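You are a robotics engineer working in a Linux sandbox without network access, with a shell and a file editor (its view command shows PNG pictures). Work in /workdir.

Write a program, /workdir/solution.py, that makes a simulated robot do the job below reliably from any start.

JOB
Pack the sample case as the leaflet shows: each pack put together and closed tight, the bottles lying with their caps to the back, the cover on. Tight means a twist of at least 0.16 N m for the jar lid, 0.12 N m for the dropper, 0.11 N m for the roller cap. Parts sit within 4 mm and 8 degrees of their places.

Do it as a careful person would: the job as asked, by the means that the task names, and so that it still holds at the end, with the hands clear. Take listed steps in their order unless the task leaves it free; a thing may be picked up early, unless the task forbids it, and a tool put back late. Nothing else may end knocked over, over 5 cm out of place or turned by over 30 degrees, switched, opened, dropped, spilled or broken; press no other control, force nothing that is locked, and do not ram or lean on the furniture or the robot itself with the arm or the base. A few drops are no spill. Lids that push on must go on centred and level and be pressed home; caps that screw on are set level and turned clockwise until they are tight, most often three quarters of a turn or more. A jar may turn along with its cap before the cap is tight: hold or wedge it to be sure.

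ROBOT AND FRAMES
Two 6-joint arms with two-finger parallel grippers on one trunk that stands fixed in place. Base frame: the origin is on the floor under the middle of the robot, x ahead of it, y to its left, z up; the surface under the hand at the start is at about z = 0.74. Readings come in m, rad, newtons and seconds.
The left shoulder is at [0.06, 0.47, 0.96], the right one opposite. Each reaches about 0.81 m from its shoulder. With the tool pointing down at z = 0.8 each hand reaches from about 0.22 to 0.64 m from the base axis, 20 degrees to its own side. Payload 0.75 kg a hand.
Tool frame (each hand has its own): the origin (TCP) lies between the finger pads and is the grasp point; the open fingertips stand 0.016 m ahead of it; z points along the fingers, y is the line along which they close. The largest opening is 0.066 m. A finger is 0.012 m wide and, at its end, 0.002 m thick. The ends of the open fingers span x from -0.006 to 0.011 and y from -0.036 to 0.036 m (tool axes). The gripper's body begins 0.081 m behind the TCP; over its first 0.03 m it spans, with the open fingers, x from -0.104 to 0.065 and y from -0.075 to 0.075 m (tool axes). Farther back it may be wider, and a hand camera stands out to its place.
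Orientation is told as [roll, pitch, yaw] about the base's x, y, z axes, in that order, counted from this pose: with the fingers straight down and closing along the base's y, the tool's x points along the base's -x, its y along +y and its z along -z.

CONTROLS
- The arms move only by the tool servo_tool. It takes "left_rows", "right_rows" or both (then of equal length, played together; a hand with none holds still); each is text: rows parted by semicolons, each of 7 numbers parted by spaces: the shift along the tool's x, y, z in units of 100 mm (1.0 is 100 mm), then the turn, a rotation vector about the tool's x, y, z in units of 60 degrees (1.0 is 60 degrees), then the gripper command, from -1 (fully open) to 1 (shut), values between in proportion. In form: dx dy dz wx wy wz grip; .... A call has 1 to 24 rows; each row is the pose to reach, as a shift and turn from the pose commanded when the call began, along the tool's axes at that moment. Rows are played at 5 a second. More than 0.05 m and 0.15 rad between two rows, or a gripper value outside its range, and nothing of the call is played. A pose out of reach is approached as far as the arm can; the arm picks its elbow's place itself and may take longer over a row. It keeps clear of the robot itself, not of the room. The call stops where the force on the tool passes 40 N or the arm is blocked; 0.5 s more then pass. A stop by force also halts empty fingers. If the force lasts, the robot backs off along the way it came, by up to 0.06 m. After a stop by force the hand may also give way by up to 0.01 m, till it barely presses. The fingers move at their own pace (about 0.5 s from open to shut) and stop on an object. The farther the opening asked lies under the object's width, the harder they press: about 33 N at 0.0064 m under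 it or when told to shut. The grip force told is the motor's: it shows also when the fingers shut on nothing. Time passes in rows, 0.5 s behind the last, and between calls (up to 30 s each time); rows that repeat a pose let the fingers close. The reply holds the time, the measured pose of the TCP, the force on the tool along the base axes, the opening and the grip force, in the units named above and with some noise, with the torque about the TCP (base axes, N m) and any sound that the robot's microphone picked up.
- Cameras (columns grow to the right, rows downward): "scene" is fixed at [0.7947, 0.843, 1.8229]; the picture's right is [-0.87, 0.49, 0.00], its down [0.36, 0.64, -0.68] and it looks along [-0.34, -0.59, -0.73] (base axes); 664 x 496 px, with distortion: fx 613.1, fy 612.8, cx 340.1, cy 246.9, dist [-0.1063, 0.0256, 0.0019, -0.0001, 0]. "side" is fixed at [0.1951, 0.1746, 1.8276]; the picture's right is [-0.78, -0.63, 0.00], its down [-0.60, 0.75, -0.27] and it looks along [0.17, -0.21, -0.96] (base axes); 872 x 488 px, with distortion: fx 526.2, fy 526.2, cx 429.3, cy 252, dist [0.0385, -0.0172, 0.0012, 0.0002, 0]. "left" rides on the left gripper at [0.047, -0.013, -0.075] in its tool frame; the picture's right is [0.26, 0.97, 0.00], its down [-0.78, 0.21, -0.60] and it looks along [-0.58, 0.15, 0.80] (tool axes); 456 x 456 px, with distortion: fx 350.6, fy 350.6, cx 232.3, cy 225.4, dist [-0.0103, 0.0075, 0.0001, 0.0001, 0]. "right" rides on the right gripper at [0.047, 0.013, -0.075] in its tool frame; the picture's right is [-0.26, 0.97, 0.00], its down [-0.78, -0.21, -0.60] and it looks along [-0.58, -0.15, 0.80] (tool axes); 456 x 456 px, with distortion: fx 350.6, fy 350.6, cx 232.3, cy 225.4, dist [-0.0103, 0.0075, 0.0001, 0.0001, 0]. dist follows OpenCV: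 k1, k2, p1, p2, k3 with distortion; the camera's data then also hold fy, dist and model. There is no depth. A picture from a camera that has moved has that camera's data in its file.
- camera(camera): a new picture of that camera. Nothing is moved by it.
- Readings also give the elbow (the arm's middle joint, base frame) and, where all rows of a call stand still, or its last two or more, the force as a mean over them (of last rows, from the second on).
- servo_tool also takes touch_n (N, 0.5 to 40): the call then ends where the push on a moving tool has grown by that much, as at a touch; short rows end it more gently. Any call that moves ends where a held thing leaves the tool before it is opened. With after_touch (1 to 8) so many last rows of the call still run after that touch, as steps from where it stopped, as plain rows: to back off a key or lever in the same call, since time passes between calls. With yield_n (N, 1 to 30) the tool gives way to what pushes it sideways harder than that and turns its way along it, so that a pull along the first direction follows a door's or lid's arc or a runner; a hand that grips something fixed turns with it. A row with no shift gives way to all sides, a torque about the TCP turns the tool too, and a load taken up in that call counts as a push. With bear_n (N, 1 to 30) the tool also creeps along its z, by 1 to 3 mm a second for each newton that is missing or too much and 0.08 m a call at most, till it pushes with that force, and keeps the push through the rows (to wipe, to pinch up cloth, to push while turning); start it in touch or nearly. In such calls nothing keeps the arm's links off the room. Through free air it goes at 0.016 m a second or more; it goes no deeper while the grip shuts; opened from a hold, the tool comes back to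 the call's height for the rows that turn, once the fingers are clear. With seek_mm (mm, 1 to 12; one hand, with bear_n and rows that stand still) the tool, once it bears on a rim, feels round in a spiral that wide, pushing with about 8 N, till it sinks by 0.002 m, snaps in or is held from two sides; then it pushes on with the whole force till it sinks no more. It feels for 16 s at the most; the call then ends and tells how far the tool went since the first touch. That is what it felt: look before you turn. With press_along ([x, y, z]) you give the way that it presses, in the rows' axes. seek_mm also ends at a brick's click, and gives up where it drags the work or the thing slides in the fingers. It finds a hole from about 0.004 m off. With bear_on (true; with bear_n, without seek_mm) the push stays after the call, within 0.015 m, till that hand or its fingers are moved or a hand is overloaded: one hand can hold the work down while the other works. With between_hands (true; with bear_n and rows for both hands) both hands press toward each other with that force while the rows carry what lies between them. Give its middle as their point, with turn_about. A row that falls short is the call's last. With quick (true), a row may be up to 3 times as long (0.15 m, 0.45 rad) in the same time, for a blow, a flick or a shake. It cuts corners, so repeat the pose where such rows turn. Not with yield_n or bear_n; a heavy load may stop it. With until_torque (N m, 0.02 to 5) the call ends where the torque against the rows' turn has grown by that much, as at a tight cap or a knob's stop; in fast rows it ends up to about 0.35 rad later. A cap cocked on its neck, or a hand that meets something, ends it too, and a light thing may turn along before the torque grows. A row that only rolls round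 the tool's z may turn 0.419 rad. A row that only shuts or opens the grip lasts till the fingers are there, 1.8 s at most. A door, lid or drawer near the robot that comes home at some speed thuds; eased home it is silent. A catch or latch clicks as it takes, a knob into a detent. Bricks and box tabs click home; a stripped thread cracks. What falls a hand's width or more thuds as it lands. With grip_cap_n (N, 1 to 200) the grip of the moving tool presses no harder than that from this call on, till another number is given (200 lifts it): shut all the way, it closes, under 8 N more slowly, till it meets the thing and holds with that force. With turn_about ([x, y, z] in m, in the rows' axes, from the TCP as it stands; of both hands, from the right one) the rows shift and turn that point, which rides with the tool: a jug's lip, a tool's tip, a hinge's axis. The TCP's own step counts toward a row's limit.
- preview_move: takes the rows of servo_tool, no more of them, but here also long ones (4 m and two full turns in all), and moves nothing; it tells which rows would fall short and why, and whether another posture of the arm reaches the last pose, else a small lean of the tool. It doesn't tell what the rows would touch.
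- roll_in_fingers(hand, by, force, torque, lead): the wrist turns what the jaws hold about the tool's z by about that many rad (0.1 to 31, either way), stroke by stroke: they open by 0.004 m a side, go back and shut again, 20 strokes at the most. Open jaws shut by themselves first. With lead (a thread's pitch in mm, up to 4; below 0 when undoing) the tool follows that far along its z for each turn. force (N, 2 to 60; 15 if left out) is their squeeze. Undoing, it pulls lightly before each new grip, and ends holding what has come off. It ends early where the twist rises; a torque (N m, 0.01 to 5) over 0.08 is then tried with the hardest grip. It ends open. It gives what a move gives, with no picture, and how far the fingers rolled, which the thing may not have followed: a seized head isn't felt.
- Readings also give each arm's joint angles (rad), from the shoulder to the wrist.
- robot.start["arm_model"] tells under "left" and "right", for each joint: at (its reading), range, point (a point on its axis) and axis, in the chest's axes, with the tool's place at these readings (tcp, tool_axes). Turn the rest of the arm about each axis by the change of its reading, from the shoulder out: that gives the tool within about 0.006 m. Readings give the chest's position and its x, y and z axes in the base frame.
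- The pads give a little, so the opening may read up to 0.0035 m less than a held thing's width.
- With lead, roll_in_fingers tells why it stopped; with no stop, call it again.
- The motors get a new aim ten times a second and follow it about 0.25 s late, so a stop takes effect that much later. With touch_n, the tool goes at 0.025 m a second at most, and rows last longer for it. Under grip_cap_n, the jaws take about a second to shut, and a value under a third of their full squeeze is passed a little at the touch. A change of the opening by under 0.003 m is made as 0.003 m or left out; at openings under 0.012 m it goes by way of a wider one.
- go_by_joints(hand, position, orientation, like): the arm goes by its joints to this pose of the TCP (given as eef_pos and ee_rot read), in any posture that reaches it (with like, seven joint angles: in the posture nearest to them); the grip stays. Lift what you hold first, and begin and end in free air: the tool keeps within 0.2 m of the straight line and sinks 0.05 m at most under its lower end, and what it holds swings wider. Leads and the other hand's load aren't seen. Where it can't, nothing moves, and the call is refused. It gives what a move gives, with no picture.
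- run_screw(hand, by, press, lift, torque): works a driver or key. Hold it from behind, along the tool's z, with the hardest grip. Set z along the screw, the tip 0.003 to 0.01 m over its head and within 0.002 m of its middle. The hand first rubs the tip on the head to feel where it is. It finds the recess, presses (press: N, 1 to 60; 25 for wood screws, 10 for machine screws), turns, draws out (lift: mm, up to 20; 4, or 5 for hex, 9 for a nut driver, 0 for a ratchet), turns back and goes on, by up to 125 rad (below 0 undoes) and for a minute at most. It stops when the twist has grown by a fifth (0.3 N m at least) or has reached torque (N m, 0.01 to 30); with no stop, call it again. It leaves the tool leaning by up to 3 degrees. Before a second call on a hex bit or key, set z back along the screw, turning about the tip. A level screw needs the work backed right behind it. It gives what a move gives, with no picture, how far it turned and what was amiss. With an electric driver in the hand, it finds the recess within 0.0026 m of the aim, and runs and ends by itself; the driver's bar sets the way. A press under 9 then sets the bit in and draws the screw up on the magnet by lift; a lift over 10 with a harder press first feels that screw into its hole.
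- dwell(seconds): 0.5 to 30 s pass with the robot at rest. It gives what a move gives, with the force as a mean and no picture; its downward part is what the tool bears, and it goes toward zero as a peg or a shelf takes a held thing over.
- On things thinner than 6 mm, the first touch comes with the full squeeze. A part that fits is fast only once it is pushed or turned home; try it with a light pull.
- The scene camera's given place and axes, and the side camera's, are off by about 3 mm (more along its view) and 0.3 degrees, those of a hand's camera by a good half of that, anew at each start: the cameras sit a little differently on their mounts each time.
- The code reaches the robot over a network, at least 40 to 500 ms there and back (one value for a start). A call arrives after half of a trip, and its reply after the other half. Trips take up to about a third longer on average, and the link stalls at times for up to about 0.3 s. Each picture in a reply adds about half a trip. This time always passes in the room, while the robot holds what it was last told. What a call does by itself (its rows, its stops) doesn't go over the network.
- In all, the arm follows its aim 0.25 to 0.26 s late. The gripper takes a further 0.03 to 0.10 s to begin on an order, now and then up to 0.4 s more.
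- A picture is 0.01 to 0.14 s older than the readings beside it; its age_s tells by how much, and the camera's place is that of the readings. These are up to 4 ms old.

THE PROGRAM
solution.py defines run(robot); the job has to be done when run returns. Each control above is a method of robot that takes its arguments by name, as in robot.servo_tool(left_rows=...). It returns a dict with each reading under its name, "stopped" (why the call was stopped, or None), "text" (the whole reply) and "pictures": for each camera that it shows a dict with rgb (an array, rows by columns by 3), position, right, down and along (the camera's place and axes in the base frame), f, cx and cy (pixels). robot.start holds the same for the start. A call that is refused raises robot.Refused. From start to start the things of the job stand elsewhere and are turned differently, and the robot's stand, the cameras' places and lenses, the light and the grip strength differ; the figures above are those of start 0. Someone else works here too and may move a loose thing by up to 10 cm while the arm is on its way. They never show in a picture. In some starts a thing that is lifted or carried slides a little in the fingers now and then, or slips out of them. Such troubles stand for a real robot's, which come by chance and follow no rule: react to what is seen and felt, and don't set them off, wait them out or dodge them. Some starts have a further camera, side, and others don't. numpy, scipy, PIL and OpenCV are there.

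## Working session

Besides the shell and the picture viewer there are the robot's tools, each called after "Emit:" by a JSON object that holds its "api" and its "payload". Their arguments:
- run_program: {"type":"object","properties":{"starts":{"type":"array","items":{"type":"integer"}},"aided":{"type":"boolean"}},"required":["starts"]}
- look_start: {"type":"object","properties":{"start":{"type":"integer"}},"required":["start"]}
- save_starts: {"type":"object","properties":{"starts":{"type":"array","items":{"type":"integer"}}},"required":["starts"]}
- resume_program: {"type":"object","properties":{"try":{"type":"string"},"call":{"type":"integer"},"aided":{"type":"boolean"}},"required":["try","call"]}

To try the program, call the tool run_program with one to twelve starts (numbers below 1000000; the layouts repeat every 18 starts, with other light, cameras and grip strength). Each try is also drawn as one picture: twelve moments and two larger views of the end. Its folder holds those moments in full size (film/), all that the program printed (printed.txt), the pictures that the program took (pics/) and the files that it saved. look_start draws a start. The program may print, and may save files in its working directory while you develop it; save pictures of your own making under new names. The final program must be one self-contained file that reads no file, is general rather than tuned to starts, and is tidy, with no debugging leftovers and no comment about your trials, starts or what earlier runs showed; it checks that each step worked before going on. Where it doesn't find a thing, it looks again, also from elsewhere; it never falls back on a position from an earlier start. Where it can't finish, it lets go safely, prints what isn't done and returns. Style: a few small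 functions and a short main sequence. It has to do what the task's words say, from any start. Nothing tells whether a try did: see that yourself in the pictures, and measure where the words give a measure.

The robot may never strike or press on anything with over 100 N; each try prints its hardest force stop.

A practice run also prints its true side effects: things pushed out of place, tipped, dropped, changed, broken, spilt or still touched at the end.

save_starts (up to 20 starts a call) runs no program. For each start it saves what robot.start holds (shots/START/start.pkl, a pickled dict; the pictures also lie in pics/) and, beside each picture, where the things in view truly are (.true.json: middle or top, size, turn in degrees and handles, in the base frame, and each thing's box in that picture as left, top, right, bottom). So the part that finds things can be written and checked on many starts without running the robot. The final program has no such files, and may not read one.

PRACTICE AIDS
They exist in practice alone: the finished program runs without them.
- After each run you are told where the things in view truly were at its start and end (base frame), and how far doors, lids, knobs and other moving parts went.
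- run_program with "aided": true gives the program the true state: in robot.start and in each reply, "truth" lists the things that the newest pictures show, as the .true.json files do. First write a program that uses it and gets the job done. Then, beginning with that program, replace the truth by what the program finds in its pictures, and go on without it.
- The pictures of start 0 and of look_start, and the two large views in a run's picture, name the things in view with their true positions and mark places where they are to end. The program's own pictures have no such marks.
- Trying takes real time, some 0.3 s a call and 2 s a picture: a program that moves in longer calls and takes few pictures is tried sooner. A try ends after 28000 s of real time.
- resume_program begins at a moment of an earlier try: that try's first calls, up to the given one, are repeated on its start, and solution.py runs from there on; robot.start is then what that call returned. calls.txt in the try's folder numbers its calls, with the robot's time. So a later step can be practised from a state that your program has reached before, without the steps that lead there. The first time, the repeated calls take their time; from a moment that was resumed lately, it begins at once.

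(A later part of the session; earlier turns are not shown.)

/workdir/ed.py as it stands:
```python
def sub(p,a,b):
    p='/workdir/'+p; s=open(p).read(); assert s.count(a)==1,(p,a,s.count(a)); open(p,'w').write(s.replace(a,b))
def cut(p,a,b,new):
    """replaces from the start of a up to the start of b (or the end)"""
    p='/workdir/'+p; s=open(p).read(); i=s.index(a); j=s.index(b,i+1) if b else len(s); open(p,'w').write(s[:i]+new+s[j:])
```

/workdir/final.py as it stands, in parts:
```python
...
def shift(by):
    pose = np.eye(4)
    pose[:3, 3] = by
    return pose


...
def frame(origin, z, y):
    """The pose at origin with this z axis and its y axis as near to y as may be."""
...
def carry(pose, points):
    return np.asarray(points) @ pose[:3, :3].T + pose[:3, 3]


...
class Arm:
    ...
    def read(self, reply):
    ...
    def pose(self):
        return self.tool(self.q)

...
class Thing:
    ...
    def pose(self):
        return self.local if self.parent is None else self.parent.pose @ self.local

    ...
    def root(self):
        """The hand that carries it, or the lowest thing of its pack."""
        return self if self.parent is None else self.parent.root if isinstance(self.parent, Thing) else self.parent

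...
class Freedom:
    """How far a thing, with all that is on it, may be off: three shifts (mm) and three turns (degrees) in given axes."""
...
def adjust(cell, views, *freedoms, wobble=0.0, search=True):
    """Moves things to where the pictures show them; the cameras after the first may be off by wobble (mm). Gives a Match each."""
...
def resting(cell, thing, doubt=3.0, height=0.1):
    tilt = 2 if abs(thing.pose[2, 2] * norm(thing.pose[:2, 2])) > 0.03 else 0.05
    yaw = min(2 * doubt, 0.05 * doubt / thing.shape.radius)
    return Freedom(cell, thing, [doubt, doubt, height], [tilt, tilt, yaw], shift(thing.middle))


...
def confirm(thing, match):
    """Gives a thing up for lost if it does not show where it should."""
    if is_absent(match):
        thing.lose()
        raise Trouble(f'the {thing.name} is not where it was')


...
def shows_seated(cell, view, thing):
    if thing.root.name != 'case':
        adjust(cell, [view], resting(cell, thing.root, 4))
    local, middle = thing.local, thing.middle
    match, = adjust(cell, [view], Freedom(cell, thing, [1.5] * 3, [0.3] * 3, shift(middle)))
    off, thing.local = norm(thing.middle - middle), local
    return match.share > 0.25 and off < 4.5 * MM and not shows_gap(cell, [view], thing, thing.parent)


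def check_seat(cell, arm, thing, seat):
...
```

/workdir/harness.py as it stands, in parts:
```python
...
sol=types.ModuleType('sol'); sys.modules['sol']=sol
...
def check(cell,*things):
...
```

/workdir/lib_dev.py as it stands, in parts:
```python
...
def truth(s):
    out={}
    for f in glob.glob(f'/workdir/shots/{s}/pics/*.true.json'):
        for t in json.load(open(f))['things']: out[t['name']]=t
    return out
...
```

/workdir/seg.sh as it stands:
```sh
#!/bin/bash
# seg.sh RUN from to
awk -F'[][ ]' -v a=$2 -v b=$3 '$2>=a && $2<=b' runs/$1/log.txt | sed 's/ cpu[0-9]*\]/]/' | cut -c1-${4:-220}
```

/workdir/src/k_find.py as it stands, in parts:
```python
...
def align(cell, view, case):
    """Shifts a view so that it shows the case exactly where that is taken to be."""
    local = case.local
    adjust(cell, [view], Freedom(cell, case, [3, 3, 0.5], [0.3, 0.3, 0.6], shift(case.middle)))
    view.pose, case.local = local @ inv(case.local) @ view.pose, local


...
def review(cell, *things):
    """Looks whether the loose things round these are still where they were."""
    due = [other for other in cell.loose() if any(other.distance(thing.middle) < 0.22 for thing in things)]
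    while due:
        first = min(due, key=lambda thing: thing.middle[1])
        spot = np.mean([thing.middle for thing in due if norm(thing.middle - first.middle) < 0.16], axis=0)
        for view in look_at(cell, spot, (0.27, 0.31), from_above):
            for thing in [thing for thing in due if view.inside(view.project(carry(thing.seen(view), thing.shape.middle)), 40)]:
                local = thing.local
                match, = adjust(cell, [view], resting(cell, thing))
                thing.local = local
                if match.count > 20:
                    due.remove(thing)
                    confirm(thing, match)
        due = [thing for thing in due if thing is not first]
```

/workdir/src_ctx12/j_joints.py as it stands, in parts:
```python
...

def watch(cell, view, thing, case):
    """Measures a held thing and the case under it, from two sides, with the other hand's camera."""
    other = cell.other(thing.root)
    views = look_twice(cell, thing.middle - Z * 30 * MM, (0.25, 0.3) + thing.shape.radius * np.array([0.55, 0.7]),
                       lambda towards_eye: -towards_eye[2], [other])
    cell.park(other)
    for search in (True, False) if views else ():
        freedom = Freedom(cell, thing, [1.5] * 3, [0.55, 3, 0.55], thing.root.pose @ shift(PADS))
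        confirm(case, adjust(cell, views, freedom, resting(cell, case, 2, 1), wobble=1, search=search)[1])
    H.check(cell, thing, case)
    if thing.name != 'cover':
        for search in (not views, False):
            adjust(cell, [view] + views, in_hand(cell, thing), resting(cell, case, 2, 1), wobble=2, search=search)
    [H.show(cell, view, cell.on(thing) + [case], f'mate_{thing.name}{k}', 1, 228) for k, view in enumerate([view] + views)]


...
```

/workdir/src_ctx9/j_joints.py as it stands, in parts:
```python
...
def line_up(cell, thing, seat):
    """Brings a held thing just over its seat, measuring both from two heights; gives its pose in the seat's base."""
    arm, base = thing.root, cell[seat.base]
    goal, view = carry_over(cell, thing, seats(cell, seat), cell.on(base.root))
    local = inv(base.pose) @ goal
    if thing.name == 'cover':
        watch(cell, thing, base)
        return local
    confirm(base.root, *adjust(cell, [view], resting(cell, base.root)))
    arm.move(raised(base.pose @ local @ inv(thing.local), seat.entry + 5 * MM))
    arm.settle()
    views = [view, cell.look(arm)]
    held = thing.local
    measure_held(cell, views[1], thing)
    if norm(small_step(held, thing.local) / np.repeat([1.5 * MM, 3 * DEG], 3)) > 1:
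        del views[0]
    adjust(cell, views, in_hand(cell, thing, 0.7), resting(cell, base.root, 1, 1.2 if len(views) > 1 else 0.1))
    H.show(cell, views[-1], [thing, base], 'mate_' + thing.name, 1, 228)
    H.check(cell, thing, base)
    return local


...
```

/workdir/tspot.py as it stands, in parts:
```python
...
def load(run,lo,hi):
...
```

```bash
cd /workdir; python3 - <<'EOF'
from ed import sub,cut
sub('src/j_joints.py','''def watch(cell, view, thing, case):''','''def measure_cover(cell, views, cover, case):
    """Measures the held cover against the case; it may have turned round its knob as well as tipped."""
    confirm(case, *adjust(cell, views, resting(cell, case, 2, 1), wobble=1))
    for view in views:
        align(cell, view, case)
    for turns in ([0.5, 0.5, 4], [0.5, 3, 0.5], [0.5, 0.5, 2]):
        axes = frame(carry(cover.root.pose, PADS), cover.pose[:3, 2], cover.root.pose[:3, 1])
        adjust(cell, views, Freedom(cell, cover, [1.5] * 3, turns, axes))


def watch(cell, view, thing, case):''')
sub('src/j_joints.py','''    for search in (True, False) if views else ():
        freedom = Freedom(cell, thing, [1.5] * 3, [0.55, 3, 0.55], thing.root.pose @ shift(PADS))
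        confirm(case, adjust(cell, views, freedom, resting(cell, case, 2, 1), wobble=1, search=search)[1])
    H.check(cell, thing, case)
    if thing.name != 'cover':
        for search in (not views, False):
''','''    if thing.name == 'cover':
        views and measure_cover(cell, views, thing, case)
    else:
        for search in (True, False) if views else ():
            freedom = Freedom(cell, thing, [1.5] * 3, [0.55, 3, 0.55], thing.root.pose @ shift(PADS))
            confirm(case, adjust(cell, views, freedom, resting(cell, case, 2, 1), wobble=1, search=search)[1])
        for search in (not views, False):
''')
sub('src/j_joints.py','''    if thing.name == 'cover':
        views and measure_cover(cell, views, thing, case)
    else:''','''    if thing.name == 'cover' and views:
        measure_cover(cell, views, thing, case)
    else:''')
EOF
cat > trev.py <<'EOF'
"""review-like single-view fits, with the truth: is the thing really where it's believed?"""
from tspot import *
import re
sol.note=lambda *a:None
out=[]
for d in sorted(glob.glob('runs/04[1-4]*')+glob.glob('runs/05[15]*')):
    L=open(d+'/log.txt').read().splitlines(); on=False; todo={}
    for l in L:
        if '] == put_in' in l: on=True
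        elif re.search(r'\] (grasp|stand_ready|relocate|TROUBLE|==|found)|held',l): on=False
        m=re.match(r"\[(\d+) .*adjust \('([a-z ]+)', \[([^\]]+)\], ([-\d.]+)\) \[([\d, ]+)\]$",l)
        if m and on: todo.setdefault(int(m[1]),[]).append((m[2],np.array(eval(m[3])),float(m[4]),sum(eval('['+m[5]+']'))))
    for n,rows in todo.items():
        try: cell,arm,p,truth=pickle.load(open(f'{d}/looks/{n:04d}.pkl','rb'))
        except FileNotFoundError: continue
        for name,x,share,count in rows:
            if name in truth and cell[name].known and count>20: out.append((name,d[5:],n,norm((cell[name].middle-truth[name]['centre'])[:2])*1000,norm(x[:2]),share,count,truth[name]['call']>=n-1))
pickle.dump(out,open('trev.pkl','wb'))
for name in sorted({o[0] for o in out}):
    a=np.array([o[4:6] for o in out if o[0]==name and o[3]<12]); print(name,len(a),'shift',np.percentile(a[:,0],[50,95,100]).round(1),'share',np.percentile(a[:,1],[0,2,10,50]).round(2),'MOVED',[(o[1][:3]+'/'+o[1][9:],o[2],round(o[3]),round(float(o[4]),1),o[5]) for o in out if o[0]==name and o[3]>=12][:6])
EOF
python3 trev.py
```

```text
case 356 shift [0.8 2.1 3.8] share [0.22 0.36 0.45 0.6 ] MOVED [('042/7', 1527, 12, 2.1, 0.37), ('042/8', 251, 12, 0.5, 0.6), ('042/8', 311, 13, 0.4, 0.54), ('042/8', 955, 12, 3.2, 0.42), ('042/8', 1013, 12, 3.4, 0.27), ('042/8', 1423, 14, 1.5, 0.44)]
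compact 202 shift [0.6 1.7 3. ] share [0.29 0.4  0.52 0.68] MOVED [('042/8', 251, 12, 0.5, 0.55), ('042/8', 311, 12, 0.4, 0.63), ('042/8', 352, 12, 0.6, 0.63), ('042/8', 395, 12, 0.3, 0.66), ('042/8', 440, 12, 0.2, 0.55), ('042/8', 594, 12, 0.6, 0.6)]
cover 216 shift [0.6 2.  3.6] share [0.16 0.24 0.3  0.44] MOVED [('051/32', 319, 72, 9.4, -0.01), ('055/131', 244, 40, 8.4, 0.03), ('055/138', 273, 59, 8.7, 0.3), ('055/138', 379, 59, 10.8, 0.21), ('055/138', 425, 59, 8.4, 0.26), ('055/138', 448, 59, 4.4, 0.14)]
cup 78 shift [0.8 1.9 4.1] share [0.19 0.68 0.73 0.86] MOVED []
dropper bottle 72 shift [0.7 2.1 2.6] share [0.29 0.31 0.42 0.53] MOVED [('042/7', 575, 12, 0.8, 0.58), ('042/8', 437, 14, 1.1, 0.59), ('042/8', 588, 14, 0.6, 0.6), ('051/35', 255, 13, 0.2, 0.58), ('051/35', 308, 13, 0.9, 0.51), ('051/35', 363, 13, 0.4, 0.54)]
hanger 250 shift [0.6 1.5 2.5] share [0.16 0.27 0.35 0.51] MOVED [('042/8', 248, 13, 0.0, 0.39), ('042/8', 437, 13, 0.5, 0.49), ('042/8', 591, 13, 0.5, 0.37), ('042/8', 952, 13, 0.5, 0.42), ('042/8', 1013, 13, 0.5, 0.44), ('042/8', 1206, 13, 0.5, 0.32)]
insert 91 shift [0.6 2.  4. ] share [0.09 0.18 0.28 0.4 ] MOVED [('042/4', 548, 12, 0.3, 0.42), ('042/4', 705, 12, 0.4, 0.42), ('042/8', 588, 15, 0.9, 0.47), ('042/8', 949, 15, 0.2, 0.24), ('051/35', 248, 17, 0.2, 0.49), ('051/35', 308, 17, 0.2, 0.42)]
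jar 62 shift [0.8 2.7 3.9] share [0.11 0.12 0.21 0.34] MOVED [('042/3', 288, 222, 0.4, 0.34)]
lid 144 shift [0.4 1.3 2.5] share [0.51 0.55 0.6  0.7 ] MOVED [('042/8', 251, 12, 0.5, 0.64), ('042/8', 440, 12, 0.4, 0.76)]
liner 107 shift [0.6 1.2 1.5] share [0.79 0.85 0.92 0.96] MOVED [('051/35', 248, 14, 0.3, 0.97), ('051/35', 308, 14, 0.5, 0.93), ('051/35', 363, 14, 0.5, 0.98), ('051/35', 415, 14, 0.4, 0.95)]
perfume bottle 168 shift [0.6 1.6 3.4] share [0.28 0.37 0.42 0.51] MOVED [('042/7', 1441, 13, 0.7, 0.48), ('042/8', 588, 14, 0.3, 0.24), ('042/8', 952, 14, 0.4, 0.4), ('042/8', 1007, 14, 0.2, 0.31), ('042/8', 1206, 14, 0.1, 0.52), ('042/8', 1261, 14, 0.8, 0.46)]
perfume cap 111 shift [0.6 1.9 4.9] share [0.15 0.25 0.32 0.5 ] MOVED [('042/8', 588, 14, 0.8, 0.45), ('042/8', 949, 14, 0.4, 0.54), ('042/8', 1010, 14, 0.7, 0.36), ('042/8', 1203, 14, 0.7, 0.41), ('044/3', 528, 13, 0.1, 0.58), ('044/3', 731, 13, 0.8, 0.66)]
roller bottle 126 shift [1.  3.5 6.4] share [0.1  0.16 0.25 0.44] MOVED [('042/8', 588, 14, 1.1, 0.15), ('042/8', 949, 14, 1.0, 0.41), ('042/8', 1010, 13, 1.2, 0.38), ('044/3', 528, 13, 1.2, 0.44), ('044/3', 731, 13, 1.2, 0.54), ('044/3', 790, 13, 1.2, 0.47)]
roller cap 101 shift [1.1 5.2 8.3] share [0.19 0.27 0.35 0.52] MOVED [('042/4', 551, 13, 1.5, 0.61), ('042/4', 705, 13, 1.3, 0.59), ('042/4', 790, 13, 1.7, 0.49), ('042/7', 575, 13, 0.9, 0.25), ('042/7', 647, 13, 1.1, 0.57), ('042/7', 1052, 13, 1.3, 0.31)]
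```

```bash
cd /workdir; python3 - <<'EOF'
from ed import sub,cut
sub('src/k_find.py','''                local = thing.local
                match, = adjust(cell, [view], resting(cell, thing))
                thing.local = local
                if match.count > 20:
                    due.remove(thing)
                    confirm(thing, match)''','''                local, middle = thing.local, thing.middle
                match, = adjust(cell, [view], resting(cell, thing))
                off, thing.local = norm(thing.middle - middle), local
                if match.count > 20:
                    due.remove(thing)
                    confirm(thing, match._replace(share=match.share - 0.2 * (off > 6 * MM)))''')
EOF
f(){ echo "--- $1 $2"; ./seg.sh 055_start$1 $2 $3 200 | grep -v "   adjust" | cut -c1-180; }; f 129 478 500; f 129 868 884; f 129 1170 1232; f 132 950 965; f 133 625 660
```

```text
--- 129 478
[479 1002s]     lowered [1.5, -1.9, -0.9] [0.68, 0.7, -2.71] tips 41.022 over 2.708
[484 1006s]     gap? lid 96 0
[484 1006s]     true? lid d=[12.0, 3.6, 0.0] tilt 0/0
[484 1006s] == screw_tight_lid
[484 1006s] grasp lid left 1.595 [-0.76, 0.78, -0.46, 0.32, 1.06, -0.91]
[488 1015s]     true? jar d=[12.3, 3.4, 0.0] tilt 0/0
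[492 1020s]   closed on lid 52.6 [-1.11, 0.97, 0.01]
[494 1026s]   stroke 120 -9.591 0.09
[495 1027s] TROUBLE the left arm cannot reach there
[497 1029s] == put_in_jar
[500 1034s]   held jar [1.8, 2.12, 1.82] 0.241 [0.8, 0.1, 0.8, -0.2, -2.9, 0.1]
--- 129 868
[868 1597s]   held roller cap [5.4, 5.35, 5.05] 0.715 [0.4, 0.0, 0.2, 0.0, -0.0, 0.0]
[868 1597s]     true? roller cap d=[17.6, 2.6, 2.7] tilt 1/1 roller bottle d=[17.8, 3.2, 2.4] tilt 0/0
[875 1604s]     lowered [-1.3, -1.0, -0.8, -0.1, -0.1, -0.2] [-0.13, 1.13, -2.05] tips 2.898 over 2.049
[880 1608s]     true? roller cap d=[19.3, 5.3, 0.1] tilt 0/0
[880 1608s] == screw_tight_roller_cap
[880 1608s] stand_ready roller bottle 1.893
[880 1608s] grasp roller cap right 1.94 [0.23, 0.62, -0.29, 0.01, 1.27, -2.6]
[880 1608s] TROUBLE found no free way
[884 1619s] == screw_tight_roller_cap
[884 1619s] stand_ready roller bottle 1.893
[884 1619s] grasp roller cap right 1.94 [0.23, 0.62, -0.29, 0.01, 1.27, -2.6]
--- 129 1170
[1171 2047s]     lowered [0.3, 0.8] [1.65, -0.79, 0.9] tips 26.121 over -0.902
[1173 2049s]     lowered [0.9, -2.5, -6.1] [-1.33, -1.18, -6.05] tips 26.22 over 9.752
[1178 2055s]     lowered [3.2, 1.2, -0.0, -1.6] [-1.88, -1.83, -4.81] tips 31.664 over 4.812
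[1178 2055s]     lowered [-4.8] [-1.88, -1.83, -4.81] tips 31.664 over 4.806
[1178 2055s]     lowered [-4.8] [-1.88, -1.83, -4.81] tips 31.664 over 15.907
[1187 2064s]     lowered [0.9, 0.2, -0.0, -0.6, -2.6] [-2.44, -1.16, -5.51] tips 32.431 over 5.51
[1187 2064s]     lowered [-5.5] [-2.44, -1.16, -5.51] tips 32.431 over 5.504
[1187 2064s]     lowered [-5.5] [-2.44, -1.16, -5.51] tips 32.431 over 16.606
[1194 2071s]     lowered [2.3, -0.0, 0.3, 0.1, -1.0] [-0.75, -0.81, -0.82] tips 27.707 over 0.817
[1196 2073s]     lowered [-0.8, 0.3] [-0.34, -0.9, 0.5] tips 26.473 over -0.502
[1198 2075s]     lowered [0.5, -2.7, -5.9] [-3.4, -1.21, -5.89] tips 25.966 over 9.591
[1204 2082s]     lowered [2.5, 2.1, 0.2, -0.8] [-1.16, -1.08, -0.12] tips 26.993 over 0.118
[1206 2084s]     lowered [-0.1, 0.1] [1.7, -2.48, 0.4] tips 26.52 over -0.403
[1208 2086s]     lowered [0.4, -2.6, -6.0] [-1.01, -2.87, -6.0] tips 26.034 over 9.7
[1213 2091s]     lowered [3.0, 0.1, 3.3, 1.8] [-2.01, 0.31, 0.14] tips 26.78 over -0.137
[1215 2093s]     lowered [0.1, 0.7] [0.92, -0.55, 0.84] tips 26.135 over -0.842
[1217 2095s]     lowered [0.8, -2.3, -6.0] [-2.42, -0.77, -5.95] tips 26.115 over 9.652
[1222 2101s]     lowered [4.1, -0.0, -1.1, -3.4] [-2.0, -2.65, -2.82] tips 29.641 over 2.818
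[1224 2103s]     lowered [-2.8, -1.9] [0.7, -2.85, -0.54] tips 27.484 over 0.54
[1226 2105s]     lowered [-0.5, -2.6, -5.4] [-2.38, -3.08, -5.45] tips 25.596 over 9.15
[1226 2105s] TROUBLE the perfume bottle did not go into its seat
[1229 2108s] == put_in_perfume_bottle
[1232 2110s]   held perfume bottle [3.39, 2.51, 2.5] 0.378 [-0.9, 0.2, 3.1, 2.1, 0.7, -0.6]
--- 132 950
[953 1892s]     true? roller bottle d=[-0.3, -6.2, 0.6] tilt 0/0
[957 1898s]   closed on roller cap 19.2 [-1.49, -0.84, -0.84]
[960 1907s]   stroke 176 -1.138 0.08
[961 1908s] TROUBLE the right arm cannot reach there
[963 1910s] == screw_tight_roller_cap
--- 133 625
[626 1100s]   closed on dropper bottle 31.2 [0.01, 0.39, 0.81]
[629 1102s]   held dropper bottle [4.42, 4.18, 3.88] 0.442 [-0.2, 0.1, -0.7, -0.0, 0.2, 1.1]
[632 1107s]   held dropper bottle [3.84, 2.8, 2.47] 0.332 [-0.1, -0.6, -1.0, -0.2, 0.1, -0.8]
[638 1112s]     lowered [-2.1, 0.2] [0.22, -0.62, -3.25] tips 9.192 over 3.251
[641 1115s] TROUBLE found no place to stand the dropper bottle
[645 1120s] == put_in_dropper
[655 1132s] stand_ready dropper bottle 0
[655 1132s] relocate dropper bottle 1.513 [0.33, -0.1, 0.75]
[655 1132s] grasp dropper bottle right 1.463 [1.03, 0.37, 0.65, -1.06, 0.89, 2.37]
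[660 1143s]     true? dropper bottle d=[1.6, -2.4, -0.8] tilt 90/90 yaw 150/-119
```

```bash
cd /workdir; wc -l src/*.py; ls; cat ed.py
```

```text
   154 src/a_geom.py
    83 src/b_kin.py
   139 src/c_vision.py
   171 src/d_arm.py
    88 src/e_things.py
   167 src/f_cell.py
   124 src/g_calib.py
   112 src/h_measure.py
   338 src/i_skills.py
   335 src/j_joints.py
   406 src/k_find.py
   182 src/l_job.py
  2299 total
__pycache__
bench.py
bheld.py
build.py
cal005.pkl
casefits.pkl
collect1.py
crops.py
data.py
devrob.py
devvis.py
dig.py
dims.py
dry.py
dry.txt
ed.py
exp.py
exp_cap.py
exp_jar.py
exp_whole.py
expbase.py
final.py
fitkin.py
fitpack.py
fuzz.py
fz0.txt
fz1.txt
fzv18.txt
fzv524.txt
harness.py
kin.py
last.sh
lib_dev.py
lk.py
loader.py
logs
looks.py
lv.py
mon.sh
off.py
overs.py
p1.py
pics
plot.py
pv.py
rect.py
runs
seg.sh
sfm.py
sh.py
shots
solution.py
src
src_ctx10
src_ctx11
src_ctx12
src_ctx7
src_ctx8
src_ctx9
start0
t1.py
t10.py
t11.py
t12.py
t13.py
t14.py
t15.py
t16.py
t17.py
t18.py
t19.py
t2.py
t20.py
t21.py
t22.py
t23.py
t24.py
t25.py
t26.py
t27.py
t28.py
t29.py
t3.py
t30.py
t31.py
t32.py
t33.py
t34.py
t4.py
t5.py
t6.py
t7.py
t8.py
t9.py
tcal.py
tcol.pkl
tcol.py
tcol2.pkl
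tcol2.py
tcol3.py
tcover.py
tcover2.py
tends.py
tfaint.py
tfam.py
tfind.py
tglow.py
theld.py
tins.py
trev.pkl
trev.py
tseat.py
tseat2.py
tseat3.py
tseat4.py
tseat5.py
tseat6.py
tseat7.py
tspot.py
view
which.txt
def sub(p,a,b):
    p='/workdir/'+p; s=open(p).read(); assert s.count(a)==1,(p,a,s.count(a)); open(p,'w').write(s.replace(a,b))
def cut(p,a,b,new):
    """replaces from the start of a up to the start of b (or the end)"""
    p='/workdir/'+p; s=open(p).read(); i=s.index(a); j=s.index(b,i+1) if b else len(s); open(p,'w').write(s[:i]+new+s[j:])
```

```bash
cd /workdir; cat src/h_measure.py
```

```text
# ---------------------------------------------------------------- measuring things that are about where they should be

class Match(namedtuple('Match', 'share count')):
    """The share of an outline that lies on edges, and the number of its points in sight."""

    @property
    def evidence(self):
        return (self.share - 0.1) * self.count ** 0.5


Guess = namedtuple('Guess', 'evidence pose parent', defaults=[None])
CERTAIN = 3.5


def best_guess(guesses):
    return max(guesses, key=lambda guess: guess.evidence, default=Guess(0, None))


class Freedom:
    """How far a thing, with all that is on it, may be off: three shifts (mm) and three turns (degrees) in given axes."""

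    def __init__(self, cell, thing, shifts, turns, axes):
        self.thing, self.spread = thing, np.r_[np.multiply(shifts, MM), np.multiply(turns, DEG)]
        self.parts = [(part, inv(thing.pose) @ part.pose) for part in cell.on(thing)]
        self.pivot = inv(thing.pose) @ axes

    def move(self, step):
        return self.pivot @ screw(step) @ inv(self.pivot)

    def sights(self, view):
        return [(Sight(view, part.shape, [part]), self.thing.seen(view), local) for part, local in self.parts]

    def search(self, views, fine=MM):
        """The step, on a grid over the whole spread, with most of the outline on edges."""
        sizes = np.repeat([fine, 1.5 * fine / self.thing.shape.radius], 3)
        axes = [span(2.5 * spread, size) if spread > size else [0] for spread, size in zip(self.spread, sizes)]
        shifts, scored = grid(*axes[:3]), []
        for turned in grid(*axes[3:]):
            score = -0.5 * ((shifts / self.spread[:3]) ** 2).sum(1) - 0.5 * ((turned / self.spread[3:]) ** 2).sum()
            for sight, seen, local in (row for view in views for row in self.sights(view)):
                poses = np.repeat([seen @ self.move([0, 0, 0, *turned]) @ local], len(shifts), 0)
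                outline = sight.outline(poses[0])
                poses[:, :3, 3] += shifts @ (seen @ self.pivot)[:3, :3].T
                score += sight.view.agreement(outline, poses, 1.2)
            scored.append((score.max(), *shifts[score.argmax()], *turned))
        return np.array(max(scored)[1:])


def adjust(cell, views, *freedoms, wobble=0.0, search=True):
    """Moves things to where the pictures show them; the cameras after the first may be off by wobble (mm). Gives a Match each."""
    for view in views:
        cell.furnish(view)
    rows = [(i, len(freedoms) + k, *row) for i, freedom in enumerate(freedoms)
            for k, view in enumerate(views) for row in freedom.sights(view)]

    def place(x):
        x = x.reshape(-1, 6)
        moves = [freedom.move(step) for freedom, step in zip(freedoms, x)] + [screw(step) for step in x[len(freedoms):]]
        return [moves[k] @ seen @ moves[i] @ local for i, k, _, seen, local in rows]

    spread = [freedom.spread for freedom in freedoms] + [np.repeat([wobble * MM * (k > 0), 0], 3) for k in range(len(views))]
    first = [freedom.search(views[:1] if wobble else views) if search else np.zeros(6) for freedom in freedoms]
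    reaches = (4, 4, 3, 2, 2, 2) if search else (7, 5, 4, 3, 2, 2)
    found = fit([row[2] for row in rows], place, np.ravel(spread), reaches, np.r_[np.ravel(first), [0] * 6 * len(views)], 8)
    for freedom, step in zip(freedoms, found.x.reshape(-1, 6)):
        freedom.thing.local = freedom.thing.local @ freedom.move(step)
    owners = np.array([row[0] for row in rows])
    counts = np.bincount(owners, found.count)
    matches = [Match(*pair) for pair in zip(np.bincount(owners, found.match) / np.maximum(counts, 20), counts)]
    H.STATE.get('quiet') or note('  adjust', *[(f.thing.name, (x * [1e3, 1e3, 1e3, 57, 57, 57]).round(1).tolist(), round(float(s.share), 2)) for f, x, s in zip(freedoms, found.x.reshape(-1, 6), matches)], found.count)
    return matches


def resting(cell, thing, doubt=3.0, height=0.1):
    tilt = 2 if abs(thing.pose[2, 2] * norm(thing.pose[:2, 2])) > 0.03 else 0.05
    yaw = min(2 * doubt, 0.05 * doubt / thing.shape.radius)
    return Freedom(cell, thing, [doubt, doubt, height], [tilt, tilt, yaw], shift(thing.middle))


def in_hand(cell, thing, doubt=1.5):
    return Freedom(cell, thing, [doubt, 0.3, doubt], [1, 3 * doubt, 1], thing.root.pose @ shift(PADS))


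def in_other_hand(cell, thing, doubt=2.5):
    return Freedom(cell, thing, [doubt] * 3, [doubt / 2] * 3, shift(thing.middle))


def is_absent(match):
    return match.share < 0.15 and match.count > 20


def confirm(thing, match):
    """Gives a thing up for lost if it does not show where it should."""
    if is_absent(match):
        thing.lose()
        raise Trouble(f'the {thing.name} is not where it was')


def measure_held(cell, view, thing):
    """Measures how a thing lies in the hand, also if it has slid. Of the cover, the hand's camera sees too little."""
    start, tries = thing.local, []
    H.STATE['quiet'] = 1
    for doubt in () if thing.name == 'cover' else (1, 1.5, 4.5):
        thing.local = start
        adjust(cell, [view], in_hand(cell, thing, doubt), search=doubt > 1)
        match, = adjust(cell, [view], in_hand(cell, thing), search=False)
        tries.append(Guess(match.evidence - 0.1 * doubt, thing.local))
    thing.local = best_guess(tries).pose if tries else start
    H.STATE['quiet'] = 0
    note('  held', thing.name, np.array([t.evidence for t in tries]), tries and match.share, (small_step(shift(PADS), thing.local @ inv(start) @ shift(PADS)) * [1e3, 1e3, 1e3, 57, 57, 57]).round(1))
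```

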